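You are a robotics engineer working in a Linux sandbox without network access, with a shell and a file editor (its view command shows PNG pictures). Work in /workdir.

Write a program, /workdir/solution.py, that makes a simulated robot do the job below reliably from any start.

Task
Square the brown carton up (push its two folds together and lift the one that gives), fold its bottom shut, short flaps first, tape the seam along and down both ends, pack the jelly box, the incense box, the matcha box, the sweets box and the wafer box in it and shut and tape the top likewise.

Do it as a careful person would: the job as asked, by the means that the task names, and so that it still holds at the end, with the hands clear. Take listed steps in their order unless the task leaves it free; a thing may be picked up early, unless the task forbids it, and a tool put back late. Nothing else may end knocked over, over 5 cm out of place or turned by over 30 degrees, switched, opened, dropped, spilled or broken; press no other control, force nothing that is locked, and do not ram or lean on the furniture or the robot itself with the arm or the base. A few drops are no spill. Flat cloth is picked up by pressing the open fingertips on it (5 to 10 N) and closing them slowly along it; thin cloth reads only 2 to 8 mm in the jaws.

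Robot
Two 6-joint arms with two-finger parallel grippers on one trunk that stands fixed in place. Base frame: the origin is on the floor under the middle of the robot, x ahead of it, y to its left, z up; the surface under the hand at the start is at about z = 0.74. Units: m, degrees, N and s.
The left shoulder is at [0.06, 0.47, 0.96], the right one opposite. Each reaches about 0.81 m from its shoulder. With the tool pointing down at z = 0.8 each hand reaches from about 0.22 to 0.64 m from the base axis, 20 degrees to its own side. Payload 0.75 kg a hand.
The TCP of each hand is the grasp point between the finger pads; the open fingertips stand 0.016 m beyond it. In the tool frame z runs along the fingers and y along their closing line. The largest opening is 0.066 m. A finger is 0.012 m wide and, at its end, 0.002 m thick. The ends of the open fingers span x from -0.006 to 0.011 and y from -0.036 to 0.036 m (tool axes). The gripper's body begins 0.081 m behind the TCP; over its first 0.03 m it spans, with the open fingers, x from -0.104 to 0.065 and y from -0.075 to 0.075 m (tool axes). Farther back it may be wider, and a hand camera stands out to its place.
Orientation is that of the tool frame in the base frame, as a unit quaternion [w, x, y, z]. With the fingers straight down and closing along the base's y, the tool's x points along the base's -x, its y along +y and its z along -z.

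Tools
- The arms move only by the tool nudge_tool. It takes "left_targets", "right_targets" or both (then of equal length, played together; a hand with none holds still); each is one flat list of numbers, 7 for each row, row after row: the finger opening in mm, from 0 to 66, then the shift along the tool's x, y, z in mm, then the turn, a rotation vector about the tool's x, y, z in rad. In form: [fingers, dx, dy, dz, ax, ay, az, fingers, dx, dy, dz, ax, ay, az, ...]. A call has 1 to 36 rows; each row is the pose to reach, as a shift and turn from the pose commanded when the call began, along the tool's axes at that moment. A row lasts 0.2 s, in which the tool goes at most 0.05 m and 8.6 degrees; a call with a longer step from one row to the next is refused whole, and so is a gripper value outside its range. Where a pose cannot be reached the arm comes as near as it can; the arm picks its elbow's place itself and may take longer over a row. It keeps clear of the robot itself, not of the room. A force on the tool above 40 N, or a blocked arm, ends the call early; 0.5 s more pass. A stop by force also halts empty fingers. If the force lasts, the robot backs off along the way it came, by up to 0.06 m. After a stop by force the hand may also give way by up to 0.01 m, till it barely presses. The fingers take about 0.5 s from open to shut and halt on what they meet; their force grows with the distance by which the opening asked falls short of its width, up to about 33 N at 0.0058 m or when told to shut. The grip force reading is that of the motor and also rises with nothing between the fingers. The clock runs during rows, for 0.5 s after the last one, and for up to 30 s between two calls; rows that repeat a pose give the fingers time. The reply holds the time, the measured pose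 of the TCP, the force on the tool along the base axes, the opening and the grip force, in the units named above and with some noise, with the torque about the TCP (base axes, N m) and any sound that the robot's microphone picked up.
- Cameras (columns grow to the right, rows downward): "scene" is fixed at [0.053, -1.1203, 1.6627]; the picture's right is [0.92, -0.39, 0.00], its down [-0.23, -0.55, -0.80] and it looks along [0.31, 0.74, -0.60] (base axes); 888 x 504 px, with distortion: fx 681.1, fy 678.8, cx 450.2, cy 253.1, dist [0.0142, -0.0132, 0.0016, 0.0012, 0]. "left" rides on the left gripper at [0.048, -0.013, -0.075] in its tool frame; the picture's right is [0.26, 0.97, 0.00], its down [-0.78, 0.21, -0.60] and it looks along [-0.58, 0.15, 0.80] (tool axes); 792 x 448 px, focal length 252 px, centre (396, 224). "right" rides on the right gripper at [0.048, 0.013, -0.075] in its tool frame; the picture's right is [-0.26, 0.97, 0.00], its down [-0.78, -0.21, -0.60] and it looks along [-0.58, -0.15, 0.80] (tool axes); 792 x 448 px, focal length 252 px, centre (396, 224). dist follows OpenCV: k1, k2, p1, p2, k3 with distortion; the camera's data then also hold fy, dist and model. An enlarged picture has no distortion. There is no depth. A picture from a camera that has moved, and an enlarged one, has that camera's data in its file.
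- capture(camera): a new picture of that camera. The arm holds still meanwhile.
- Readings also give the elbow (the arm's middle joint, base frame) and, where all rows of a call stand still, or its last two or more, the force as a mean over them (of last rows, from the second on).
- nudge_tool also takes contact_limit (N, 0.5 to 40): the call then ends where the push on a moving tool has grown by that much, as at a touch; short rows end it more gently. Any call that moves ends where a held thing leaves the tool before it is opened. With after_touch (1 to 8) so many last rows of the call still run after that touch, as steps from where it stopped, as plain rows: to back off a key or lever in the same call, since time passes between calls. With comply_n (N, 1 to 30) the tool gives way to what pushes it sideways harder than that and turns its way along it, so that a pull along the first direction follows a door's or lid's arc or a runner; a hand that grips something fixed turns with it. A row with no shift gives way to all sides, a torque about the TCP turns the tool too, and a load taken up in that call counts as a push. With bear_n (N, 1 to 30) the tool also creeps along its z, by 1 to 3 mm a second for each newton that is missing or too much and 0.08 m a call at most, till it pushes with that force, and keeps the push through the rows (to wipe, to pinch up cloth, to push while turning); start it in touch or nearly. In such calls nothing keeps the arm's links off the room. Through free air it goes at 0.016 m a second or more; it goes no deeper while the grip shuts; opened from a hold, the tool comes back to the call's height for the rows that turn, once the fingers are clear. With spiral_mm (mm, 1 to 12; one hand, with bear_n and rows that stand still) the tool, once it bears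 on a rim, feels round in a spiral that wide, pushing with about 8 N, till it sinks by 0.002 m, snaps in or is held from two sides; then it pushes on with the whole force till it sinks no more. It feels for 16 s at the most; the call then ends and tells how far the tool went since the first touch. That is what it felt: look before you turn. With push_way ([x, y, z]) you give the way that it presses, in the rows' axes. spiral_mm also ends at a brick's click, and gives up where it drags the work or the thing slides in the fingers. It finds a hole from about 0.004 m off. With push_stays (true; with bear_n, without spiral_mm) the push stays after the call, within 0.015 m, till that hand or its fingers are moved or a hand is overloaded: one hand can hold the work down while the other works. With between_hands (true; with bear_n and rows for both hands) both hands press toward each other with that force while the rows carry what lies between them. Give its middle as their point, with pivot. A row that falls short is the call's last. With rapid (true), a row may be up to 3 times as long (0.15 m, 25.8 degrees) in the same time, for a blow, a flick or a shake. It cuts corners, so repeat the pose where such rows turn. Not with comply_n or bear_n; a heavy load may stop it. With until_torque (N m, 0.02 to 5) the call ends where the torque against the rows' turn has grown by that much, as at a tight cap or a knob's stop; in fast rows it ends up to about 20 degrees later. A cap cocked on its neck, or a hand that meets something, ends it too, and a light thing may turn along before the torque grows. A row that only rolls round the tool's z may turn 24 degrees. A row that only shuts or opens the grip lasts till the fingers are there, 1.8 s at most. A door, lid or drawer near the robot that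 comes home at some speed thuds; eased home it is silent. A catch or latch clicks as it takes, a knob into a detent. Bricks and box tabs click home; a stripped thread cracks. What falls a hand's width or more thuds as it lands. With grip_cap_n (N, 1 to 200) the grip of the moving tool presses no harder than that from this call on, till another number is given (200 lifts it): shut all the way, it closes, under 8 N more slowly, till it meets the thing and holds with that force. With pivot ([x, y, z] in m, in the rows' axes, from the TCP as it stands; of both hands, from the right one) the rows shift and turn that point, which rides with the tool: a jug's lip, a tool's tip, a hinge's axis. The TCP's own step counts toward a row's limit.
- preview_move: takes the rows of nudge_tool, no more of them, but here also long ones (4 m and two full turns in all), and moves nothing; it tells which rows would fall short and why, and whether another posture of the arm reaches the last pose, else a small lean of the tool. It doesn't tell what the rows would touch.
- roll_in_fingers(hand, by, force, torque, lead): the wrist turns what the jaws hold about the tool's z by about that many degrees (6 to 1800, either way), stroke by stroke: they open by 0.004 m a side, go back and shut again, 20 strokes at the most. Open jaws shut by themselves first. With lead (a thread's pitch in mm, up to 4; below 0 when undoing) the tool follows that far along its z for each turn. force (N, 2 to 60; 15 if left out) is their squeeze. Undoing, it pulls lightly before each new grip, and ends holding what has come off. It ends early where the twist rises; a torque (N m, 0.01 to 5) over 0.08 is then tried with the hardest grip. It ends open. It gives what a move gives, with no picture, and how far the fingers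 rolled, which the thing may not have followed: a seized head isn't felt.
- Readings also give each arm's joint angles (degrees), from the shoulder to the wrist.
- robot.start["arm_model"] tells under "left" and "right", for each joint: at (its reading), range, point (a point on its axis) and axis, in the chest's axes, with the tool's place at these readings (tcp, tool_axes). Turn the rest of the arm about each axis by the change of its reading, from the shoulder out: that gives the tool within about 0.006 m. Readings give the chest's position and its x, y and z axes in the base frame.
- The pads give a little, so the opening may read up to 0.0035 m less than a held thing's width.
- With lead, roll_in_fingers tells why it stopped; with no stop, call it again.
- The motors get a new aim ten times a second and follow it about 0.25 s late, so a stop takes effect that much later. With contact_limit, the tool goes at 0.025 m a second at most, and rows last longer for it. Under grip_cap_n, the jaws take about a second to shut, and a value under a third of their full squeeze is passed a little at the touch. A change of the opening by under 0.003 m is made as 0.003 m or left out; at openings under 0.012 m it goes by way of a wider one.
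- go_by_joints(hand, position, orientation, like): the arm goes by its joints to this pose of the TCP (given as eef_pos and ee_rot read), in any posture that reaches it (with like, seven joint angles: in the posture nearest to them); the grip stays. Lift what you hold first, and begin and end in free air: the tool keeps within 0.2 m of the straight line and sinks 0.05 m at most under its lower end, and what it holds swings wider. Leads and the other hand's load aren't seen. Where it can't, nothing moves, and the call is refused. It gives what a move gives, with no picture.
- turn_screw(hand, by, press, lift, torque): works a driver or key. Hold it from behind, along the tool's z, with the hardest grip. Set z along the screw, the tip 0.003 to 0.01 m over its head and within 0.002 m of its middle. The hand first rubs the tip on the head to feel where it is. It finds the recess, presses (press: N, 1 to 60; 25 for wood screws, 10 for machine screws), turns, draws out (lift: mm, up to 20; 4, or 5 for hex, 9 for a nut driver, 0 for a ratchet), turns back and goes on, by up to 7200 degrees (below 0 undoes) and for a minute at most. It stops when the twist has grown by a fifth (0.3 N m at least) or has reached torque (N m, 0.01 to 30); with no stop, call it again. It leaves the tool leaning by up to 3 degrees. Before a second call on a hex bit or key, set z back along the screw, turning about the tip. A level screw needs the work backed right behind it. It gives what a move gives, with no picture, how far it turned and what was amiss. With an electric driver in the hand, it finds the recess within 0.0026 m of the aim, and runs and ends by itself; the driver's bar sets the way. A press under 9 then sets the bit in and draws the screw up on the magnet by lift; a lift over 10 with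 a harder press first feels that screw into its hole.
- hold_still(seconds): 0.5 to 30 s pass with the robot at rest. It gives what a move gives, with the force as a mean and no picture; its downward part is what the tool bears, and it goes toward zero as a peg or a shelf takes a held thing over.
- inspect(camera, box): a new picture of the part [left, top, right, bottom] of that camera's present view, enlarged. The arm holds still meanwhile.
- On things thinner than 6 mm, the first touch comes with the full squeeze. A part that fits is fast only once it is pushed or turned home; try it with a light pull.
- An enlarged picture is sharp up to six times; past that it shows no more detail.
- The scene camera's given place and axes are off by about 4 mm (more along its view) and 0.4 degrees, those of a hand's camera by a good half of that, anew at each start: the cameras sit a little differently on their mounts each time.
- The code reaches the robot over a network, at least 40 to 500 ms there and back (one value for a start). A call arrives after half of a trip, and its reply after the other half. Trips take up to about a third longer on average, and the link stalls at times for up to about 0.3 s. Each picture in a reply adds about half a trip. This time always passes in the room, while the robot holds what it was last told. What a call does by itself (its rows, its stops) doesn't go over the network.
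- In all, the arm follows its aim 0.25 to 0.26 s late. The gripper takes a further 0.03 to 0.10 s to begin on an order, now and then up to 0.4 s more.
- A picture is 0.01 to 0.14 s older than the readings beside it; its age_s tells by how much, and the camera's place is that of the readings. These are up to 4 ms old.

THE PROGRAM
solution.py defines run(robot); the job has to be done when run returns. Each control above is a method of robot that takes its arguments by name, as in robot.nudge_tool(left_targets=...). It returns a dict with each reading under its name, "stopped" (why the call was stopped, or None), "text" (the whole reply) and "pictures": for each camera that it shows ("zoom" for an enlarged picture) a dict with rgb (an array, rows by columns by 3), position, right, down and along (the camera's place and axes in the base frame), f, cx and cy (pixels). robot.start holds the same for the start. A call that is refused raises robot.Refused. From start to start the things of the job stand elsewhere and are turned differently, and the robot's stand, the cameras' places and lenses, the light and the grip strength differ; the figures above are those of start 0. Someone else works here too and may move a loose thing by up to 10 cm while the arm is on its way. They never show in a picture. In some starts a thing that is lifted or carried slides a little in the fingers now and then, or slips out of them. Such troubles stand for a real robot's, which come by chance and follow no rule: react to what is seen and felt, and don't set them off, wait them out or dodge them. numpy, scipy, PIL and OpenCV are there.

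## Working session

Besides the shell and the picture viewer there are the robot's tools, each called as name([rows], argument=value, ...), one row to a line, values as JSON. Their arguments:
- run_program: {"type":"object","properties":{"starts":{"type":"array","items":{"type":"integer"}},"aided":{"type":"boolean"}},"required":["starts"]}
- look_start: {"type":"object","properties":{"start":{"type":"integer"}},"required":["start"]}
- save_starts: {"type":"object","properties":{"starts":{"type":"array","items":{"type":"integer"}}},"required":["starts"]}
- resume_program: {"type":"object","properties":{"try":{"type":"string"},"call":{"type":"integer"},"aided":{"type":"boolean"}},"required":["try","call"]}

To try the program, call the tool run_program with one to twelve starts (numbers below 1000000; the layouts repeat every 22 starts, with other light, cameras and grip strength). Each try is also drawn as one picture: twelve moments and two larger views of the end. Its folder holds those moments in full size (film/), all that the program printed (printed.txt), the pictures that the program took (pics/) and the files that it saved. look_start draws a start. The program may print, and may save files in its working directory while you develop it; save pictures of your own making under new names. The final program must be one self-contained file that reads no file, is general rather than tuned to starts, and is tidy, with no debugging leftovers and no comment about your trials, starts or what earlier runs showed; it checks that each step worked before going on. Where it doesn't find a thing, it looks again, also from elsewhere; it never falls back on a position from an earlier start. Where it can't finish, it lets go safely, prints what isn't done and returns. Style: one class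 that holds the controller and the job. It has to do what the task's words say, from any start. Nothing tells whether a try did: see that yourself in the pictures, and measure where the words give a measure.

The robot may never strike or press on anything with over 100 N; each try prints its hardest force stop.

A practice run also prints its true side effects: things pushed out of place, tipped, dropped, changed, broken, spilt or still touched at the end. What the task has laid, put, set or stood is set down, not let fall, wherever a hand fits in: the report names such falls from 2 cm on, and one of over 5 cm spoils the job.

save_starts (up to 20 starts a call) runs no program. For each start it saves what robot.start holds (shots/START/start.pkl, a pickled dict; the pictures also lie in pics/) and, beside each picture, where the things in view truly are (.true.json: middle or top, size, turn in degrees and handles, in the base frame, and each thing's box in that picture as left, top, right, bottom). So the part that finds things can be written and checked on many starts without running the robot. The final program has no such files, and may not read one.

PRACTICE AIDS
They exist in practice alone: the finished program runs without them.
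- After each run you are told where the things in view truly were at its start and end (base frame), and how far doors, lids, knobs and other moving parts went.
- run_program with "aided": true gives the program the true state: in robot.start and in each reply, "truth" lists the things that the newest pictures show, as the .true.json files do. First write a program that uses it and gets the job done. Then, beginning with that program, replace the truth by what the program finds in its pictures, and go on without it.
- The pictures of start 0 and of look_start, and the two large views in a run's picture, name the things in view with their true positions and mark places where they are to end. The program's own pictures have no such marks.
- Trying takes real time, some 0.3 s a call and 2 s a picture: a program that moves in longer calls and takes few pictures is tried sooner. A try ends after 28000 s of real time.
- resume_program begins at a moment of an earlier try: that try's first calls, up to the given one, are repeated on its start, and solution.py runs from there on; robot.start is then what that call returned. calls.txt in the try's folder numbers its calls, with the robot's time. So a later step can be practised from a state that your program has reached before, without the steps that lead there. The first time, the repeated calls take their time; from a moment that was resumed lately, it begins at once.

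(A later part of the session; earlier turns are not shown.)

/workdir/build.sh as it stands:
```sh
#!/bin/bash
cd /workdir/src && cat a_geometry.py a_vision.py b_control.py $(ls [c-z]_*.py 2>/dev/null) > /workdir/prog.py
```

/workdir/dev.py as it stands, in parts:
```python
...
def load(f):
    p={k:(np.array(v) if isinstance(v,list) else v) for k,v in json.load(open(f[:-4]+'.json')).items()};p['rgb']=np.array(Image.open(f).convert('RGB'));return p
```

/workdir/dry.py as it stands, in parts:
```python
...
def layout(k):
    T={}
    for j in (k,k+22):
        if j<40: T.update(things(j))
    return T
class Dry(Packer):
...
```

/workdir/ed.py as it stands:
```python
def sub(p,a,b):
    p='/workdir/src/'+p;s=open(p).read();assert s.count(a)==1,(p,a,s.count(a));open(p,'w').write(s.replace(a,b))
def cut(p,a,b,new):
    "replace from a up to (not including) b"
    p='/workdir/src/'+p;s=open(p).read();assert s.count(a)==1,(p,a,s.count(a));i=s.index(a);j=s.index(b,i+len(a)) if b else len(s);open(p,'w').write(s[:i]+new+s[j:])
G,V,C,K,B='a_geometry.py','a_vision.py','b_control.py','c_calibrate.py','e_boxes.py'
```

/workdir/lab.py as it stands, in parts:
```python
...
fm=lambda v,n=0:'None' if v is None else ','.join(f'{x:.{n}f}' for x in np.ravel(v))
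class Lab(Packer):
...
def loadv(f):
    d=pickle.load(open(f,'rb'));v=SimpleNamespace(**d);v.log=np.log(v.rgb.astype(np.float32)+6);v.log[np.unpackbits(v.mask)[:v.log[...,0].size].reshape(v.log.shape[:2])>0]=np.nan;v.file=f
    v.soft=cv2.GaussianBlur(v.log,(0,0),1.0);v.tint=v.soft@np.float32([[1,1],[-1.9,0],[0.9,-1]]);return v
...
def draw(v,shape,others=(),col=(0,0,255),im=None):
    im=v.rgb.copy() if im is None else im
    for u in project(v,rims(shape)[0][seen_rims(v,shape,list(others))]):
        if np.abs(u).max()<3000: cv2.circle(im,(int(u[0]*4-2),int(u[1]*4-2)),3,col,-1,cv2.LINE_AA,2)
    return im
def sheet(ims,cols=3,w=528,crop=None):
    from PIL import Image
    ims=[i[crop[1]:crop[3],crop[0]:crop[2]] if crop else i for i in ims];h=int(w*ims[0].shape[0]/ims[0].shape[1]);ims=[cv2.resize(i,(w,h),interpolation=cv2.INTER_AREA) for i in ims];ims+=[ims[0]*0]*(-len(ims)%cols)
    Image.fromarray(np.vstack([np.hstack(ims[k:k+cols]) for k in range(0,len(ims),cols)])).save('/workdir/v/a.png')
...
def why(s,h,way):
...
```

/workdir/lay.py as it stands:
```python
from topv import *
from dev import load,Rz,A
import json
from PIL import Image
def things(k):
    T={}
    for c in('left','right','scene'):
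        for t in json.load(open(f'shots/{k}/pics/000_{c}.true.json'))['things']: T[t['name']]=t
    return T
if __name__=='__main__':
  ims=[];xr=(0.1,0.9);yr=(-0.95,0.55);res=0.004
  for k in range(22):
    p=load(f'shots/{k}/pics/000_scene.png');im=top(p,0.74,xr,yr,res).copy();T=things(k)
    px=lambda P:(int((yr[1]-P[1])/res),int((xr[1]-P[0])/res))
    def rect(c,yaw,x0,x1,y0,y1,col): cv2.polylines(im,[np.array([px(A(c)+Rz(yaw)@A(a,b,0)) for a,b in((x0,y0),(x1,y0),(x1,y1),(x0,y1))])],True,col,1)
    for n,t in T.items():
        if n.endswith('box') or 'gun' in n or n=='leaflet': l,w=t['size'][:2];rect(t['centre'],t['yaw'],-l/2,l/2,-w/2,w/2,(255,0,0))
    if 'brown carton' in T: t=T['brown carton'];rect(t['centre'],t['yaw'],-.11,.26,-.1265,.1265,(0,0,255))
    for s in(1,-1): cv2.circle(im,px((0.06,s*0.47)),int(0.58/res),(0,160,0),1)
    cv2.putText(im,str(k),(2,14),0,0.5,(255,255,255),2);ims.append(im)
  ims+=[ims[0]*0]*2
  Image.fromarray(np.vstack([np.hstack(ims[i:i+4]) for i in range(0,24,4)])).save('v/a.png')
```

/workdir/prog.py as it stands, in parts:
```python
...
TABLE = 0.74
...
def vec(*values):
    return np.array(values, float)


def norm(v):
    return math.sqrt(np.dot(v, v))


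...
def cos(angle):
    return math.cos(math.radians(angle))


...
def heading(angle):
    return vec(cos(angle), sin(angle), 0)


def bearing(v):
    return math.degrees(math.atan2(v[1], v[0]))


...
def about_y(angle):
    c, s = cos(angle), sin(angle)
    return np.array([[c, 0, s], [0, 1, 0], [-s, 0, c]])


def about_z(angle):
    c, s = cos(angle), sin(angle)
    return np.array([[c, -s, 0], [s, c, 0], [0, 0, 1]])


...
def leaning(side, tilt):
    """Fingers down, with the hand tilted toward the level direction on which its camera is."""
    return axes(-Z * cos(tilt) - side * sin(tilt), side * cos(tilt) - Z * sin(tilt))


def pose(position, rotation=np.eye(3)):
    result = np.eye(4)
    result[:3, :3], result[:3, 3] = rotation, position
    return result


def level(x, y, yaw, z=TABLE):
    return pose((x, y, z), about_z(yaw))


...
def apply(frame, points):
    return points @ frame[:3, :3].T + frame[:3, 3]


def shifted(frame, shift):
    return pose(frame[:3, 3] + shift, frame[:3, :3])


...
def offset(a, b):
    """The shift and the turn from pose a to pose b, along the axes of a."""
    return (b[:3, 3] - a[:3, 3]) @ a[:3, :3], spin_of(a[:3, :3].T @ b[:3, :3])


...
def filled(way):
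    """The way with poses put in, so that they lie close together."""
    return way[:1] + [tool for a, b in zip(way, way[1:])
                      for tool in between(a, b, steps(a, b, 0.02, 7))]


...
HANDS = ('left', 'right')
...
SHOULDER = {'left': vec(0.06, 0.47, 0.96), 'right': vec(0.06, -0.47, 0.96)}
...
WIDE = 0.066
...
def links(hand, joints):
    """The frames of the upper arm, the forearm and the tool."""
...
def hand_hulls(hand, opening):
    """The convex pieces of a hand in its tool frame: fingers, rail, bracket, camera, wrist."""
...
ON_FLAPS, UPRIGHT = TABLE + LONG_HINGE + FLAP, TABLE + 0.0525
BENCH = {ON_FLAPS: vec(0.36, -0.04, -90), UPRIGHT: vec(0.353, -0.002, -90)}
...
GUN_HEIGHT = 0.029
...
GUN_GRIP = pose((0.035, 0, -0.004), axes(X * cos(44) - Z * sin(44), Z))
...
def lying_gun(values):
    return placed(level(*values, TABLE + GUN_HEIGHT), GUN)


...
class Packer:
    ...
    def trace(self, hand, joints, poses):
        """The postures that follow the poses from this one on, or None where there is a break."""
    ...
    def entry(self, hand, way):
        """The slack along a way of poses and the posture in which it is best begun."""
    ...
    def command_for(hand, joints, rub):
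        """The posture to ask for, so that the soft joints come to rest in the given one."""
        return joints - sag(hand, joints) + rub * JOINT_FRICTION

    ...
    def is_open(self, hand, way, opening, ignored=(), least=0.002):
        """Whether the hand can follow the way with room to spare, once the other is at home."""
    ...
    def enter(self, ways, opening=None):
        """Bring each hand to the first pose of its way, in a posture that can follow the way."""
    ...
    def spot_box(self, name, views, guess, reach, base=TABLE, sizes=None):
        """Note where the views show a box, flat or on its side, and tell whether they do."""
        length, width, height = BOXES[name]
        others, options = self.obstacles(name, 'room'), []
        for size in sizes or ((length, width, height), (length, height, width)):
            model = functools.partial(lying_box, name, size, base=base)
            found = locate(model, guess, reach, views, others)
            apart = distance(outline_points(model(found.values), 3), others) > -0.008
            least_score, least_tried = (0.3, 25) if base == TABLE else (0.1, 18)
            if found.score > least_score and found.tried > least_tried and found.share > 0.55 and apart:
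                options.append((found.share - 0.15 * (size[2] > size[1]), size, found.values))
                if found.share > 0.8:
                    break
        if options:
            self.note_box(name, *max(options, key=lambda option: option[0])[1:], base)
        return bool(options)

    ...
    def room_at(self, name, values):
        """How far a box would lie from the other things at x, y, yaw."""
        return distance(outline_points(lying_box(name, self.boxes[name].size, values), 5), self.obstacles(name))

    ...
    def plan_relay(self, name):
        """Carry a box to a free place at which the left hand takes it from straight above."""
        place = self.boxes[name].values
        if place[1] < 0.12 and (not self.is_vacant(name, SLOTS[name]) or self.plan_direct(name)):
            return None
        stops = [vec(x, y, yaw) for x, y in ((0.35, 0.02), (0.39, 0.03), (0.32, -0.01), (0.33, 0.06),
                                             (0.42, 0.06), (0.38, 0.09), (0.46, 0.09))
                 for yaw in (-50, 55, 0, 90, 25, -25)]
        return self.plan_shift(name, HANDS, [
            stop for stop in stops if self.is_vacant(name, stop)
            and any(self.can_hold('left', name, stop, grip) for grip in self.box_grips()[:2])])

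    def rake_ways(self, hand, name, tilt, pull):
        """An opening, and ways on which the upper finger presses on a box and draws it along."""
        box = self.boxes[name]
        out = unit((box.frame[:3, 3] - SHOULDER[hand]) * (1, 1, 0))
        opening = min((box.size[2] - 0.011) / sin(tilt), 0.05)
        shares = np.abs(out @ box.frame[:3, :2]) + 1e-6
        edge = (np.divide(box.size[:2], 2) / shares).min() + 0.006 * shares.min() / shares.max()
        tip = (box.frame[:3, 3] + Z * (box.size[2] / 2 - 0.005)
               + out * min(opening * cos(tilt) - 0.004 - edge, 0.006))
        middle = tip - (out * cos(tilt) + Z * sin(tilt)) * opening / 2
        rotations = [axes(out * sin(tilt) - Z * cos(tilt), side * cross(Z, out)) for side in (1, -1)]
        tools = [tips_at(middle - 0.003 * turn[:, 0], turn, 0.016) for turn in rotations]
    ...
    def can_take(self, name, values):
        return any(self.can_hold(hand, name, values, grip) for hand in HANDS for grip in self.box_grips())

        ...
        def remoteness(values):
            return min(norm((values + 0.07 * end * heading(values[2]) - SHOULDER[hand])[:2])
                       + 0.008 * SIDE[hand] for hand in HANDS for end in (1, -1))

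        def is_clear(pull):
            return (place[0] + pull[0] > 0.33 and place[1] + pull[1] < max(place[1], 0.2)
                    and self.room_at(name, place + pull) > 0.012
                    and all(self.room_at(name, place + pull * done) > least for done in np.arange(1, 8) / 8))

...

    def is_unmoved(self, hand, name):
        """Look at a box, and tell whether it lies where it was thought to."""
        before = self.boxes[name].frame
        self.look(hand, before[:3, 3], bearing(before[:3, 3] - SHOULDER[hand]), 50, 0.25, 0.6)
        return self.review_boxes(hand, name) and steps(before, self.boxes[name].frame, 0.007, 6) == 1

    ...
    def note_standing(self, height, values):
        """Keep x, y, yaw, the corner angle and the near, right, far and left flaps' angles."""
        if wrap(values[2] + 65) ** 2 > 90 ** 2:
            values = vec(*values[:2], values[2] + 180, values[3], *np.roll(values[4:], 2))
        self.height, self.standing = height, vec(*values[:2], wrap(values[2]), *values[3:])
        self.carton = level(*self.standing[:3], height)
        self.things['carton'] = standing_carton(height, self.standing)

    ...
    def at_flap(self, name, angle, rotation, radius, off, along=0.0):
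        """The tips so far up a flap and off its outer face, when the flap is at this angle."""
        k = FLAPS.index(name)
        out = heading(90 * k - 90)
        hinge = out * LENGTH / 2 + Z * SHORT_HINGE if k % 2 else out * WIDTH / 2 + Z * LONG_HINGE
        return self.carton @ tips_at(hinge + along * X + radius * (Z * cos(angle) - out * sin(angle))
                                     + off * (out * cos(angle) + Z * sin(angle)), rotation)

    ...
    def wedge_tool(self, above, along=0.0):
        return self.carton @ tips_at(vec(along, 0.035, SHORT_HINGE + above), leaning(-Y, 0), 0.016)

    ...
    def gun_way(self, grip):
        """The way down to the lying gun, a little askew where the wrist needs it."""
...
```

```bash
cd /workdir && python3 - <<'EOF'
from ed import *
cut(B,"        place = self.boxes[name].values\n        if self.can_take(name, place):","    def is_unmoved(self",'''        place = self.boxes[name].values
        if self.can_take(name, place):
            return None
        least, options = min(self.room_at(name, place) - 0.002, 0.008), []
        for hand, length, aside in itertools.product(HANDS, (0.04, 0.07, 0.1, 0.13, 0.16), range(-96, 97, 12)):
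            pull = length * heading(bearing(SHOULDER[hand] - place) + aside)
            if norm((SHOULDER[hand] - place)[:2]) < 0.75 and is_clear(pull):
                options.append((max(remoteness(place + pull), 0.5) + length * (0.8 - 0.5 * cos(aside)),
                                hand, pull))
        options.sort(key=lambda option: option[0])
        for _, hand, pull in itertools.chain(
                (option for option in options[:40] if self.can_take(name, place + 0.85 * option[2])),
                (option for option in options if remoteness(place + option[2]) < remoteness(place) - 0.02)):
            for tilt in (30, 38, 45, 52):
                opening, ways = self.rake_ways(hand, name, tilt, pull)
                for way in ways:
                    if self.is_open(hand, way, opening, [name]):
                        return functools.partial(self.rake_box, name, hand, way, opening)
        return None

''')
EOF
./build.sh; (timeout 560 python3 dry.py 4 5 8 9 10 > /tmp/d1.txt 2>&1 & timeout 560 python3 dry.py 11 13 14 21 > /tmp/d2.txt 2>&1; wait); cat /tmp/d1.txt /tmp/d2.txt | grep "~\|cannot\|could\|Err"; cat bx.py; cat src/a_vision.py | sed -n '/^def locate/,/^def /p'
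```

```text
4 mR~30:160@-24 mL45/-0>  cpu 3 sim 191
4 mR~30:160@-24 mL45/-0>  cpu 3 sim 184
5 iL~30:70@72 iL~30:160@48  cpu 3 sim 151
5 wL0/0> iL~30:130@24  cpu 4 sim 198
8 mL~30:160@12  cpu 2 sim 148
8 mL~30:160@24  cpu 2 sim 152
9 iR0/0> mR~30:160@-84 mL-35/0>  cpu 4 sim 226
9 mR~30:160@-84 mL-35/0>  cpu 3 sim 175
10 iR-35/0> mL~30:100@60 mL35/-0>  cpu 4 sim 201
10 iR-45/0> mL~30:100@72 mL35/4>  cpu 5 sim 215
11 iR~30:100@-36 iR0/0>  cpu 3 sim 188
11 iR~30:130@-36 iL-35/0>  cpu 3 sim 177
13 wL~30:160@60 wR-45/0> mR~45:160@-96  cpu 4 sim 201
13 wL~30:100@0 wL~30:160@96 wR-45/0> mR~30:160@-84  cpu 6 sim 222
14 mL-45/-4> wL~30:160@36  cpu 2 sim 146
14 mL-45/0> wL~30:160@36  cpu 3 sim 145
21 wR~30:40@-60 wR35/-4>  cpu 3 sim 178
21 wR~30:40@-36 wR24/-5>  cpu 2 sim 170
"spot_box on logged close views"
from lab import *
def cases(runs):
    for r in runs:
        for f in sorted(glob.glob(f'runs/{r}/v*_[lr]*.pkl')):
            d=pickle.load(open(f,'rb'))
            for n in BOXES:
                t=d['truth'].get(n+' box')
                if n+' box' in d['now'] and t['tilt']==0 and abs(t['foot_top_z'][0]-TABLE)<.002:
                    l=apply(inverse(d['pose']),vec(*t['centre']))
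                    if norm(l)<0.24 and abs(l[0]/l[2])<.35 and -.85<l[1]/l[2]<0: yield f,n,t,norm(l)
if __name__=='__main__':
    rng=np.random.default_rng(0);R=[]
    for f,n,t,dist in cases(sys.argv[1:]):
        v=loadv(f);g=vec(*t['centre'][:2],t['yaw']);oth=[part(level(*u['centre'][:2],u['yaw'],u['centre'][2]),u['size']) for k,u in v.truth.items() if k.endswith(' box') and k!=n+' box']
        o=locate(functools.partial(lying_box,n,BOXES[n]),g+rng.normal(0,1,3)*(.003,.003,2),(.036,.036,30),[v],oth);e=(o.values-g)*(1000,1000,1);R.append((o.score,o.tried,o.share))
        if not(o.score>.3 and o.tried>25 and o.share>.55) or np.abs(e).max()>9: print(f[9:-4],n,f'd{dist:.2f} sc {o.score:.2f} n {o.tried} sh {o.share:.2f} e',fm(e))
    print(len(R),np.percentile(R,[5,50],axis=0))
def locate(model, guess, reach, views, others=(), step=0.012):
    """Search by colour, coarsely and finely, and then fit the edges."""
    turn = math.degrees(step / norm(vec(*envelope(np.eye(4), model(0 * guess)).size[:2]))) * 2
    _, guess = search(model, guess, reach, (step, step, turn), views, others)
    score, guess = search(model, guess, (step, step, turn), (0.003, 0.003, turn / 4), views, others)
    found = fit(model, guess, (0.004, 0.004, 4), views, others, (0.005, 0.003, 0.002))
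    found.score = score
    return found


def tape_contrasts(views, carton, points):
```

```bash
cd /workdir && timeout 550 python3 bx.py '078_start[2-6]'
```

```text
start3/v0160_left matcha d0.15 sc 0.45 n 34 sh 0.47 e 2,-3,-1
start3/v0170_left matcha d0.15 sc 0.44 n 34 sh 0.50 e 2,-3,-1
start3/v0195_left matcha d0.15 sc 0.46 n 34 sh 0.50 e 2,-3,-1
start3/v0222_left matcha d0.15 sc 0.44 n 34 sh 0.47 e 2,-3,-0
start3/v0302_left sweets d0.23 sc 0.23 n 21 sh 0.95 e 5,-2,1
start3/v0362_left matcha d0.15 sc 0.36 n 34 sh 0.53 e 2,-2,-0
start4/v0107_left wafer d0.14 sc 0.62 n 61 sh 0.54 e 1,0,-0
start4/v0127_left wafer d0.14 sc 0.62 n 62 sh 0.55 e 1,0,-0
108 [[ 0.401  34.      0.5436]
 [ 0.6027 41.5     0.8175]]
```

```bash
cd /workdir && python3 - <<'EOF'
from ed import *
sub(B,'''            if found.score > least_score and found.tried > least_tried and found.share > 0.55 and apart:''','''            least_share = 0.4 if reach[0] < 0.05 and size == self.boxes[name].size else 0.55
            if apart and found.score > least_score and found.tried > least_tried and found.share > least_share:''')
EOF
cat src/g_fold.py; grep -n "gun\|Trouble" runs/078_start2/log.txt | head -20; grep -n "gun" runs/078_start3/log.txt | head
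```

```text
    # ------------------------------------------------------------ the standing carton

    def note_standing(self, height, values):
        """Keep x, y, yaw, the corner angle and the near, right, far and left flaps' angles."""
        if wrap(values[2] + 65) ** 2 > 90 ** 2:
            values = vec(*values[:2], values[2] + 180, values[3], *np.roll(values[4:], 2))
        self.height, self.standing = height, vec(*values[:2], wrap(values[2]), *values[3:])
        self.carton = level(*self.standing[:3], height)
        self.things['carton'] = standing_carton(height, self.standing)

    def expect(self, place=None, **flaps):
        """Note what a move should have made of the carton."""
        values = self.standing.copy()
        values[:3] = values[:3] if place is None else place
        for name, angle in flaps.items():
            values[4 + FLAPS.index(name)] = angle
        self.note_standing(self.height, values)

    def flap(self, name):
        return self.standing[4 + FLAPS.index(name)]

    def see_standing(self):
        """Find the standing carton again, with the angles of its flaps and the tape on them."""
        others = self.obstacles('carton')
        for reach, distance_, spread in (((0.12, 0.12, 36), 0.44, 0.7), ((0.2, 0.2, 88), 0.5, 1.6)):
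            views = self.carton_views(HANDS, self.carton[:3, 3] + 0.04 * Z, 48, distance_, spread)
            score, values = match_standing(self.height, self.standing, reach,
                                           list(map(trace_lines, views)), others)
            if score > 90:
                tops = [top for top in (self.height, ON_FLAPS) if has_tape(views, level(*values[:3], top))]
                self.taped = bool(tops)
                if self.taped:
                    return self.note_standing(tops[0], np.r_[values[:4], [88] * 4])
                return self.note_standing(self.height, values)
        raise RuntimeError('the standing carton was not found')

    def at_corner(self, hand, slant, tilt, press):
        """In the carton's frame, open fingers astride of the hand's own upright edge."""
        out = SIDE[hand] * heading(-slant)
        corner = SIDE[hand] * vec(0.1135 - 0.033 * sin(slant), 0.033 * cos(slant) - 0.0785, 0)
        rotation, height = leaning(out, tilt), 0.8515 if self.height == ON_FLAPS else 0.81
        return tips_at(corner + out * (0.003 - press) - 0.003 * rotation[:, 0]
                       + (height - self.height) * Z, rotation, 0.016)

    def cage_way(self, hand, goal):
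        """A hand's way when the carton is slid to x, y, yaw between both."""
        frames = [level(*place, self.height) for place in np.linspace(self.standing[:3], goal, 6)]
        ways = []
        for tilt, slant in itertools.product((55, 48), (35, 25, 45, 18)):
            off, on = (self.at_corner(hand, slant, tilt, press) for press in (-0.04, 0.004))
            ways.append([shifted(frames[0] @ off, 0.07 * Z), frames[0] @ off,
                         *(frame @ on for frame in frames),
                         frames[-1] @ off, shifted(frames[-1] @ off, 0.07 * Z)])
        return self.best_way(hand, ways, WIDE)

    def best_way(self, hand, ways, opening, target='carton'):
        """The first of the ways that is easy to follow and clear of all but its target."""
        def ease(way):
            return min(self.entry(hand, way)[0], 6)
        ways = sorted(ways, key=ease, reverse=True)
        return next((way for way in ways if self.is_open(hand, way, opening, [target])), ways[0])

    def stretch(self, ways, first, last=None, **options):
        """Follow a stretch of each hand's way."""
        self.follow({hand: way[first:last] for hand, way in ways.items()}, **options)

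    def is_at(self, goal, within=0.01):
        return steps(self.carton, level(*goal, self.height), within, 6) == 1

    def slide_carton(self, goal):
        ways = {hand: self.cage_way(hand, goal) for hand in HANDS}
        self.enter(ways, WIDE)
        self.stretch(ways, 1, 2)
        self.stretch(ways, 2, 3, speed=0.05)
        self.stretch(ways, 3, 8, speed=0.06, turn=15)
        self.expect(goal)
        self.stretch(ways, 8)

    def true_up(self):
        """Pinch both short flaps of the open tube and bring it, square, to the bench."""
        goal, ways = vec(*BENCH[ON_FLAPS], 92), {}
        for hand in HANDS:
            options, slope = [], self.flap(hand)
            for facing, tilt in itertools.product((0, 180), (0, 15)):
                def pinch(x, y, yaw, corner, back=0.0):
                    wall = level(x, y, yaw, ON_FLAPS) @ pose(
                        SIDE[hand] * X * (LENGTH + BOARD) / 2 + SHORT_HINGE * Z, about_z(corner - 90))
                    return (wall @ pose((0, 0, 0), about_y(-SIDE[hand] * slope) @ spin(tilt * X))
                            @ pose((0.035 + back) * Z, leaning(heading(facing - 90), 0)))
                options.append([pinch(*self.standing[:4], 0.08),
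                                *(pinch(*stop) for stop in np.linspace(self.standing[:4], goal, 5)),
                                pinch(*goal, 0.08)])
            ways[hand] = self.best_way(hand, options, 0.04)
        self.enter(ways, 0.04)
        self.stretch(ways, 1, 2, speed=0.08)
        self.pinch_card(*HANDS)
        self.stretch(ways, 2, 6, speed=0.05, turn=15, hold=2)
        self.note_standing(ON_FLAPS, vec(*goal, *self.standing[4:]))
        for hand in HANDS:
            self.grip(hand, 0.03)
        self.stretch(ways, 6)

    def bring_carton(self, goal):
        self.persist('slide the carton', functools.partial(self.slide_carton, goal), lambda: self.is_at(goal))

    def persist(self, what, step, is_done, tries=4):
        """Take a step with the standing carton and look at it, until it is done."""
        for _ in range(tries):
            if is_done():
                return
            try:
                step()
            except RuntimeError as trouble:
                self.recover(trouble)
            self.see_standing()
        if not is_done():
            raise TimeoutError(f'could not {what}')

    # ------------------------------------------------------------ folding the flaps

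    def at_flap(self, name, angle, rotation, radius, off, along=0.0):
        """The tips so far up a flap and off its outer face, when the flap is at this angle."""
        k = FLAPS.index(name)
        out = heading(90 * k - 90)
        hinge = out * LENGTH / 2 + Z * SHORT_HINGE if k % 2 else out * WIDTH / 2 + Z * LONG_HINGE
        return self.carton @ tips_at(hinge + along * X + radius * (Z * cos(angle) - out * sin(angle))
                                     + off * (out * cos(angle) + Z * sin(angle)), rotation)

    def bend_short_flaps(self):
        """Bend both short flaps in at once, so far that they stay nearly shut."""
        ways = {}
        for hand in HANDS:
            out = SIDE[hand] * X
            arc = [self.at_flap(hand, angle, leaning(out, np.interp(angle, (0, 60, 90, 138), (8, 44, 45, 37))),
                                np.interp(angle, (90, 138), (0.05, 0.043)), 0.009)
                   for angle in (0, 30, 60, 90, 115, 138, 115, 90, 60)]
            aside = shifted(arc[0], self.carton[:3, :3] @ out * 0.025)
            ways[hand] = [shifted(aside, 0.06 * Z), aside, *arc,
                          shifted(arc[-1], self.carton[:3, :3] @ out * 0.03 + 0.05 * Z)]
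        self.enter(ways, 0.05)
        self.stretch(ways, 1, 2)
        self.stretch(ways, 2, 8, speed=0.07)
        self.wait(5)
        self.expect(left=74, right=74)
        self.stretch(ways, 8, speed=0.1)

    def long_flap_way(self, name):
        """The way of the left hand that folds the near flap, or of the right for the far one."""
        hand, out, along = ('left', -Y, -0.06) if name == 'near' else ('right', Y, 0.03)
        away, ways = self.carton[:3, :3] @ out, []
        for turn, tilt in ((-60, 32), (-70, 32), (-50, 32), (-60, 26), (-45, 26)):
            arc = [self.at_flap(name, angle, leaning(about_z(turn) @ out, tilt), 0.058, 0.008, along)
                   for angle in (0, 30, 65, 105)]
            aside = shifted(arc[0], away * (0.018 + 0.07 * sin(max(-self.flap(name), 0))) - 0.008 * Z)
            start = shifted(aside, 0.06 * Z if name == 'near' else 0.03 * Z + 0.13 * self.carton[:3, 0])
            ways.append([start, aside, *arc, shifted(arc[-1], 0.07 * Z + 0.02 * away)])
        return self.best_way(hand, ways, 0)

    def wedge_tool(self, above, along=0.0):
        return self.carton @ tips_at(vec(along, 0.035, SHORT_HINGE + above), leaning(-Y, 0), 0.016)

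    def wedge_short_flaps(self):
        """Spread the right hand's fingers between the short flaps and take these down level."""
        above, angles = 0.011, np.arange(-20, 21, 0.5)
        self.move('right', self.wedge_tool(above), speed=0.05)
        self.grip('right', WIDE)
        for _ in range(14):
            tips = apply(inverse(self.carton) @ self.tool('right'), 0.016 * Z)[2] - SHORT_HINGE
            gaps = (LENGTH - 2 * FLAP * np.cos(np.radians(angles))
                    - 0.77 * (BOARD + FLAP * np.sin(np.radians(angles)) - tips))
            rise = angles[np.abs(gaps - self.read_opening('right')).argmin()]
            if rise <= -3:
                return
            while self.arms['right'].opening > self.read_opening('right') + 0.004:
                self.arms['right'].opening -= 0.003
            above -= 0.005 if rise > 8 else 0.003
            self.move('right', self.wedge_tool(above), speed=0.03)
        raise RuntimeError('the short flaps slipped from the fingers')

    def fold_near_flap(self):
        """Fold the near flap over the short ones while they are held level, and keep it down."""
        way, wedge = self.long_flap_way('near'), [self.wedge_tool(0.06, 0.15), self.wedge_tool(0.05)]
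        self.enter({'left': way}, 0)
        self.enter({'right': wedge + [self.wedge_tool(-0.02)]}, 0.05)
        self.follow({'left': way[1:2], 'right': wedge[1:]})
        self.wedge_short_flaps()
        self.move('left', *way[2:-1], speed=0.05)
        self.expect(near=90, left=88, right=88)
        self.grip('right', 0.03)
        self.move('right', self.wedge_tool(0.05), wedge[0])
        return way[-1]

    def fold_flaps(self):
        ends = {}
        if max(self.flap('near'), self.flap('far')) < FOLDED:
            if self.height == UPRIGHT:
                self.bring_carton(BENCH[UPRIGHT])
            else:
                self.persist('stand the carton square', self.true_up, lambda: (
                    self.is_at(BENCH[ON_FLAPS], 0.017) and abs(self.standing[3] - 90) < 3.5))
            if min(self.flap('left'), self.flap('right')) < 62:
                return self.bend_short_flaps()
            ends['left'] = [self.fold_near_flap()]
        for hand, name in zip(HANDS, ('near', 'far')):
            if self.flap(name) < FOLDED:
                way = self.long_flap_way(name)
                self.enter({hand: way}, 0)
                self.move(hand, way[1])
                self.move(hand, *way[2:-1], speed=0.05)
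                ends[hand] = way[-1:]
        self.wait(5)
        self.expect(near=52, far=52, left=88, right=88)
        return self.follow(ends, speed=0.05)

    def shut_end(self):
        """Fold the upper end shut, short flaps first."""
        self.persist('fold the flaps', self.fold_flaps, lambda: self.standing[4:].min() >= FOLDED, 8)
2:#70 find_gun RAISED the tape gun was not found
3:Trouble: the tape gun was not found
5:#139 find_gun at 273,-737,-11 true 271,-735,769,-11.0 tilt 0
26:Trouble: the way from [ 0.307 -0.744  0.895] is out of reach for the right hand
28:Trouble: the way from [ 0.307 -0.744  0.895] is out of reach for the right hand
30:Trouble: the way from [ 0.307 -0.744  0.895] is out of reach for the right hand
32:Trouble: the way from [ 0.307 -0.744  0.895] is out of reach for the right hand
34:Trouble: the way from [ 0.307 -0.744  0.895] is out of reach for the right hand
36:Trouble: could not tape the seam
2:#63 find_gun RAISED the tape gun was not found
3:Trouble: the tape gun was not found
5:#131 find_gun at 325,-744,6 true 327,-741,769,6.0 tilt 0
```

```bash
cd /workdir && cat > gn.py <<'EOF'
from dry import *
for k in range(22):
    T=layout(k);g=T.get('red tape gun')
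    if not g: print(k,'-');continue
    s=Dry(k);s.gun_home=level(*g['handles'][0][:2],g['yaw'],TABLE+GUN_HEIGHT);w=s.gun_way(GUN_GRIP);e=s.entry('right',w)
    print(k,fm(vec(*g['handles'][0][:2])*1000),g['yaw'],f'ease {e[0]:.0f}',s.is_open('right',w,WIDE,['gun']),fm(e[1]) if e[0]<6 else '')
EOF
python3 gn.py; python3 - <<'EOF'
import sys;sys.path.insert(0,'/workdir')
from lab import *
ims=[]
for r,lo,hi in(('078_start2',55,71),('078_start3',52,64)):
    for f in sorted(glob.glob(f'/workdir/runs/{r}/v*_right.pkl')):
        v=loadv(f)
        if lo<=v.call<=hi and v.call>hi-14:
            g=v.truth['red tape gun'];ims.append(draw(v,lying_gun(vec(*g['handles'][0][:2],g['yaw']))));print(r,v.call,fm(v.pose[:3,3]*1000))
sheet(ims,4,396)
EOF
```

```text
0 352,-579 0.0 ease 21 True 
1 -
2 -
3 328,-741 6.0 ease 8 True 
4 -
5 -
6 -
7 -
8 -
9 389,-629 4.0 ease 28 True 
10 -
11 -
12 -
13 -
14 -
15 523,-572 -7.0 ease 14 True 
16 -
17 -
18 -
19 415,-525 5.0 ease 14 True 
20 -
21 -
078_start2 60 245,-371,1099
078_start2 64 366,-617,1148
078_start2 66 385,-389,1155
078_start2 68 315,-711,1113
078_start2 70 462,-509,1105
078_start3 53 236,-595,1006
078_start3 55 256,-410,1043
078_start3 57 388,-629,1145
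078_start3 59 368,-409,1142
078_start3 61 390,-684,1118
078_start3 63 340,-455,1109
```

View /workdir/v/a.png

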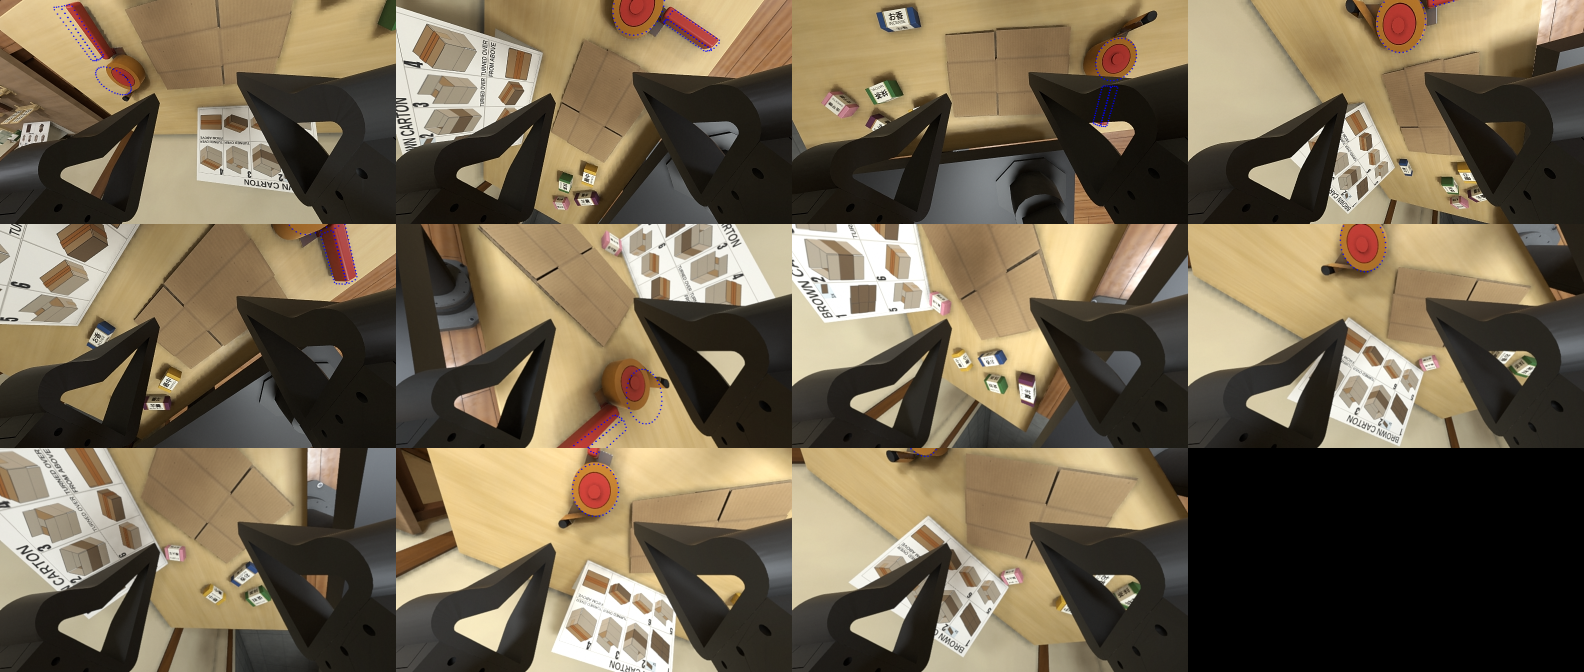

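```bash
cd /workdir && cat > gn.py <<'EOF'
from dry import *
s=Dry(2);s.things={}
s.gun_home=level(.271,-.735,-11,TABLE+GUN_HEIGHT)
for roll,fl in((0,0),(0,-15),(0,15)):
    tool=s.gun_home@GUN_GRIP;why(s,'right',[shifted(tool,h*Z)@pose((0,0,0),about_y(fl*h/.13)) for h in(.13,.05,0)])
for yaw in(-20,-10,0,10,20):
  print(yaw)
  for y in(-.5,-.56,-.62,-.68,-.74,-.8):
    o=[]
    for x in(.25,.27,.3,.33,.36,.4,.45,.5,.55,.6):
        s.gun_home=level(x,y,yaw,TABLE+GUN_HEIGHT);o.append(s.entry('right',s.gun_way(GUN_GRIP))[0])
    print(' ',y,fm(o))
EOF
python3 gn.py; grep -h "find_gun at" runs/*/log.txt runs/*/printed.txt | sed 's/.*true//' | sort -u; grep -h "tape gun" runs/06[5-9]*/*.txt 2>/dev/null | head -3; python3 - <<'EOF'
import sys;sys.path.insert(0,'/workdir')
from lab import *
for d in sorted(glob.glob('/workdir/runs/065_*')):
    f=sorted(glob.glob(d+'/v*.pkl'))[-1];g=pickle.load(open(f,'rb'))['truth'].get('red tape gun');print(d[-8:],g and (g['handles'][0],g['yaw']))
EOF
```

```text
right 22 -9(-67,17,139,99,37,33) -21(-67,28,138,111,40,18)
right 22 -9(-67,17,139,-81,-37,-147) -21(-67,28,138,-69,-40,-162)
right 40 -9(-64,15,137,89,31,45) -21(-67,28,138,111,40,18)
right 40 -9(-64,15,137,-91,-31,-135) -21(-67,28,138,-69,-40,-162)
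right 4 -14(-69,20,141,105,44,24) -21(-67,28,138,111,40,18)
right 4 -14(-69,20,141,-75,-44,-156) -21(-67,28,138,-69,-40,-162)
-20
  -0.5 -1,-1,-1,1,15,16,15,15,15,15
  -0.56 -1,-1,-1,6,6,7,7,8,9,9
  -0.62 -1,-1,-1,9,9,8,3,3,11,6
  -0.68 -1,-1,-1,9,15,12,8,14,9,2
  -0.74 -1,-1,-1,9,21,17,14,10,8,6
  -0.8 -1,-1,-1,9,24,22,18,15,12,14
-10
  -0.5 -1,-1,-1,5,6,7,6,13,6,6
  -0.56 -1,-1,-1,7,9,7,8,4,-1,2
  -0.62 -1,-1,-1,8,17,14,11,8,6,7
  -0.68 -1,-1,-1,8,23,21,17,14,12,10
  -0.74 -1,-1,-1,8,23,26,22,19,17,15
  -0.8 -1,-1,-1,8,23,30,26,23,19,13
0
  -0.5 -1,-1,-1,3,7,7,7,8,10,8
  -0.56 -1,-1,-1,7,18,15,13,11,10,8
  -0.62 -1,-1,-1,10,25,23,20,17,15,14
  -0.68 -1,-1,-1,10,25,29,25,23,20,19
  -0.74 -1,-1,-1,10,25,33,30,27,23,17
  -0.8 -1,-1,-1,10,25,30,27,23,18,11
10
  -0.5 -1,-1,-1,1,15,16,14,13,12,12
  -0.56 -1,-1,-1,8,23,24,22,20,18,17
  -0.62 -1,-1,-1,8,23,31,28,26,24,22
  -0.68 -1,-1,-1,8,23,34,33,30,26,20
  -0.74 -1,-1,-1,8,23,34,30,26,21,15
  -0.8 -1,-1,-1,8,23,29,25,21,15,8
20
  -0.5 -1,-1,-1,5,18,25,23,22,21,20
  -0.56 -1,-1,-1,9,24,32,30,28,26,24
  -0.62 -1,-1,-1,9,24,35,35,32,27,22
  -0.68 -1,-1,-1,9,24,35,33,29,24,18
  -0.74 -1,-1,-1,9,24,32,29,24,19,12
  -0.8 -1,-1,-1,9,24,27,23,18,13,4
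 271,-735,769,-11.0 tilt 0
 327,-741,769,6.0 tilt 0
 393,-674,769,-4.0 tilt 0
 396,-558,769,5.0 tilt 0
 401,-542,769,11.0 tilt 0
 423,-638,769,10.0 tilt 0
5_start0 ([0.351, -0.579, 0.769], 0.0)
_start10 ([0.527, -0.524, 0.769], 2.0)
_start13 ([0.518, -0.568, 0.769], -2.0)
5_start2 None
_start21 ([0.417, -0.61, 0.769], 12.0)
5_start7 ([0.448, -0.673, 0.769], -8.0)
```

```bash
cd /workdir && cat > solution.py <<'EOF'
import sys;sys.path.insert(0,'/workdir')
from lab import *
def run(robot):
    sys.stdout=open('log.txt','w',buffering=1);s=Lab(robot)
    for y in(-.5,-.56,-.62,-.68,-.74,-.8):
        T0=level(.36,y,0,TABLE+GUN_HEIGHT+.13)@GUN_GRIP
        s.enter({'right':[T0]});B=s.arms['right'].command;rows=[]
        xs=(.36,.32,.31,.3,.29,.28,.27,.26,.25,.24)
        for x in xs:
            a,b=offset(B,level(x,y,0,TABLE+GUN_HEIGHT)@GUN_GRIP);rows+=[66,*a*1000,*np.radians(b)]
        r=robot.preview_move(right_targets=[float(v) for v in rows]);print(y,r['text'][:420].replace('\n',' '))
EOF
```

```text
(no output)
```

run_program(starts=[2])

```text
start 2: the program ran to its end; ended at 20 s after 13 calls; force stops 0; side effects: none; picture: runs/086_start2/film.png
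truly, at the start (base frame, m): brown carton middle [0.406, -0.371, 0.742], turned -95.0 degrees; jelly box middle [0.28, -0.028, 0.756], turned -134.0 degrees; brown carton inside top [0.361, -0.367, 0.818], turned -95.0 degrees; incense box middle [0.587, -0.158, 0.754], turned -89.0 degrees; matcha box middle [0.398, -0.061, 0.759], turned 103.0 degrees; sweets box middle [0.378, 0.094, 0.756], turned 37.0 degrees; wafer box middle [0.319, -0.172, 0.758], turned -79.0 degrees; brown carton front bottom flap middle [0.317, -0.363, 0.742], turned to 0.0 degrees (shut 90.0, open 0.0); brown carton left bottom flap middle [0.324, -0.329, 0.748], turned to 0.0 degrees (shut 90.0, open 0.0); brown carton left wall middle [0.408, -0.336, 0.748], turned to 2.0 degrees (shut 90.0, open 0.0); brown carton back bottom flap middle [0.305, -0.513, 0.751], turned to 0.0 degrees (shut 90.0, open 0.0); brown carton back wall middle [0.394, -0.52, 0.751], turned to 178.0 degrees (shut 90.0, open 0.0); brown carton right bottom flap middle [0.306, -0.548, 0.744], turned to -0.0 degrees (shut 90.0, open 0.0); brown carton right wall middle [0.391, -0.555, 0.744], turned to 2.0 degrees (shut 90.0, open 0.0); brown carton front top flap middle [0.494, -0.378, 0.742], turned to 0.0 degrees (shut 90.0, open 0.0); brown carton left top flap middle [0.493, -0.342, 0.748], turned to 0.0 degrees (shut 90.0, open 0.0)
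truly, at the end (base frame, m): brown carton middle [0.406, -0.371, 0.742], turned -95.0 degrees; jelly box middle [0.28, -0.028, 0.756], turned -134.0 degrees; brown carton inside top [0.361, -0.367, 0.818], turned -95.0 degrees; incense box middle [0.587, -0.158, 0.754], turned -89.0 degrees; matcha box middle [0.398, -0.061, 0.759], turned 103.0 degrees; sweets box middle [0.378, 0.094, 0.756], turned 37.0 degrees; wafer box middle [0.319, -0.172, 0.758], turned -79.0 degrees; red tape gun middle [0.366, -0.735, 0.769], turned -11.0 degrees; brown carton right wall middle [0.391, -0.555, 0.744], turned to 2.0 degrees (shut 90.0, open 0.0); brown carton right top flap middle [0.476, -0.562, 0.744], turned to -0.0 degrees (shut 90.0, open 0.0); brown carton right bottom flap middle [0.306, -0.548, 0.744], turned to -0.0 degrees (shut 90.0, open 0.0); brown carton back wall middle [0.394, -0.52, 0.751], turned to 178.0 degrees (shut 90.0, open 0.0); brown carton back top flap middle [0.482, -0.527, 0.751], turned to 0.0 degrees (shut 90.0, open 0.0); brown carton back bottom flap middle [0.305, -0.513, 0.751], turned to 0.0 degrees (shut 90.0, open 0.0); brown carton left bottom flap middle [0.324, -0.329, 0.748], turned to 0.0 degrees (shut 90.0, open 0.0); brown carton left wall middle [0.408, -0.336, 0.748], turned to 2.0 degrees (shut 90.0, open 0.0)
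truly, parts that move: brown carton front bottom flap turns from 90 (shut) to 0 (open) degrees: 0 at the start, 0 to 0 on the way, 0 at the end; brown carton left bottom flap turns from 90 (shut) to 0 (open) degrees: 0 at the start, 0 to 0 on the way, 0 at the end; brown carton left wall turns from 90 (shut) to 0 (open) degrees: 2 at the start, 2 to 2 on the way, 2 at the end; brown carton back bottom flap turns from 90 (shut) to 0 (open) degrees: 0 at the start, 0 to 0 on the way, 0 at the end; brown carton back wall turns from 90 (shut) to 0 (open) degrees: 178 at the start, 178 to 178 on the way, 178 at the end; brown carton right bottom flap turns from 90 (shut) to 0 (open) degrees: -0 at the start, -0 to -0 on the way, -0 at the end; brown carton right wall turns from 90 (shut) to 0 (open) degrees: 2 at the start, 2 to 2 on the way, 2 at the end; brown carton front top flap turns from 90 (shut) to 0 (open) degrees: 0 at the start, 0 to 0 on the way, 0 at the end
```

```bash
cd /workdir && cat runs/086_start2/log.txt
```

```text
-0.5 right hand would fall short: row 4, 5, 6, 7, 8, 9, 10 (row 4: the arm would meet the robot's body; short by 0.005 m and 0.0 degrees; no clear posture reaches the last pose from here)
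-0.56 right hand would fall short: row 4, 5, 6, 7, 8, 9, 10 (row 4: the arm would meet the robot's body; short by 0.005 m and 0.0 degrees; no clear posture reaches the last pose from here)
-0.62 right hand would fall short: row 4, 5, 6, 7, 8, 9, 10 (row 4: the arm would meet the robot's body; short by 0.004 m and 0.0 degrees; no clear posture reaches the last pose from here; it does with the tool turned by [7.0, 11.0, 8.0] degrees about the base axes)
-0.68 every row is in reach
-0.74 every row is in reach
-0.8 every row is in reach
```

```bash
cd /workdir; cat > nf.py <<'EOF'
from lab import *
def dense(hull):
    from scipy.spatial import ConvexHull
    h=ConvexHull(hull,qhull_options='QJ');w=np.array([(a,b,12-a-b) for a in range(13) for b in range(13-a)])/12
    return np.concatenate([w@hull[t] for t in h.simplices])
def gap(ql,qr):
    A=[apply(links('left',ql)[2],dense(h)) for h in hand_hulls('left',0.0)];B=[apply(links('right',qr)[2],dense(h)) for h in hand_hulls('right',.05)]
    return min((cKDTree(b).query(a)[0].min(),i,j) for i,a in enumerate(A) for j,b in enumerate(B))
for st in('078_start1:stand','078_start2:stand','078_start3:stand'):
    s=Lab(None,st);o=[]
    for height in(ON_FLAPS,UPRIGHT):
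      s.note_standing(height,vec(*BENCH[height],90,0,70,0,70));qr=s.entry('right',[s.wedge_tool(-.02)])[1];o=[]
      for along,turn,tilt in((-.06,-60,32),(-.072,-60,32),(-.06,-60,38),(-.072,-60,36),(-.072,-50,36),(-.072,-70,36),(-.072,-45,38),(-.08,-60,36)):
        arc=[s.at_flap('near',a,leaning(about_z(turn)@-Y,tilt),.058,.008,along) for a in(0,30,65,105)];e,q=s.entry('left',arc);ql=s.trace('left',q,filled(arc))[-1]
        g=gap(s.command_for('left',ql,0),s.command_for('right',qr,0));o.append(f'{g[0]*1000:.0f}({g[1]}{g[2]})e{e:.0f}')
      print(st,*o)
EOF
python3 nf.py
```

```text
078_start1:stand 2(57)e32 13(57)e31 18(57)e22 23(57)e24 19(57)e25 26(57)e27 22(57)e24 30(57)e24
078_start1:stand 1(57)e16 10(57)e15 15(57)e7 20(57)e9 16(57)e9 22(54)e15 20(57)e10 27(54)e9
078_start2:stand 12(57)e31 17(54)e30 21(54)e21 23(54)e23 26(54)e24 20(54)e26 30(54)e24 27(54)e23
078_start2:stand 10(57)e15 14(54)e14 19(54)e6 19(54)e8 22(54)e9 16(54)e14 26(54)e10 23(54)e8
078_start3:stand 0(57)e33 1(57)e32 1(57)e23 5(57)e26 3(57)e26 6(57)e29 6(57)e26 12(57)e25
078_start3:stand 1(57)e18 1(57)e17 1(57)e8 3(57)e11 1(57)e11 3(57)e17 4(57)e12 8(57)e10
```

```bash
cd /workdir && python3 - <<'EOF'
import re
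s=open('nf.py').read();s=s[:s.index("for st in")]+'''
S=[Lab(None,st) for st in('078_start3:stand','078_start2:stand')];R=[]
for along,turn,tilt,roll in itertools.product((-.072,-.082),(-45,-60,-75),(32,37),(0,25,50,-25,-50)):
    o=[]
    for s,height in itertools.product(S,(ON_FLAPS,UPRIGHT)):
        s.note_standing(height,vec(*BENCH[height],90,0,70,0,70));qr=s.entry('right',[s.wedge_tool(-.02)])[1]
        arc=[s.at_flap('near',a,leaning(about_z(turn)@-Y,tilt)@about_z(roll),.058,.008,along) for a in(0,30,65,105)];e,q=s.entry('left',arc)
        if q is None: o.append((0,0));continue
        ql=s.trace('left',q,filled(arc))[-1];o.append((gap(s.command_for('left',ql,0),s.command_for('right',qr,0))[0]*1000,e))
    R.append((np.min(o,0),along,turn,tilt,roll))
for r in sorted(R,key=lambda r:-r[0][0])[:22]: print(fm(r[0]),r[1:])
'''
open('nf.py','w').write(s)
EOF
timeout 550 python3 nf.py
```

```text
19,10 (-0.082, -45, 37, -25)
19,6 (-0.082, -60, 37, -50)
17,10 (-0.082, -45, 37, -50)
17,6 (-0.082, -60, 37, 25)
15,11 (-0.072, -45, 37, -25)
14,6 (-0.082, -60, 37, -25)
13,16 (-0.082, -45, 32, -25)
13,6 (-0.082, -60, 37, 0)
12,18 (-0.082, -75, 37, 25)
12,14 (-0.082, -60, 32, -50)
12,18 (-0.082, -75, 37, -50)
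11,7 (-0.072, -60, 37, 25)
11,18 (-0.082, -75, 37, -25)
11,18 (-0.082, -75, 37, 0)
11,10 (-0.082, -45, 37, 50)
10,7 (-0.072, -60, 37, -50)
10,16 (-0.082, -45, 32, -50)
10,17 (-0.072, -45, 32, -25)
9,14 (-0.082, -60, 32, 25)
9,7 (-0.072, -60, 37, -25)
9,14 (-0.082, -60, 32, -25)
8,10 (-0.082, -45, 37, 0)
```

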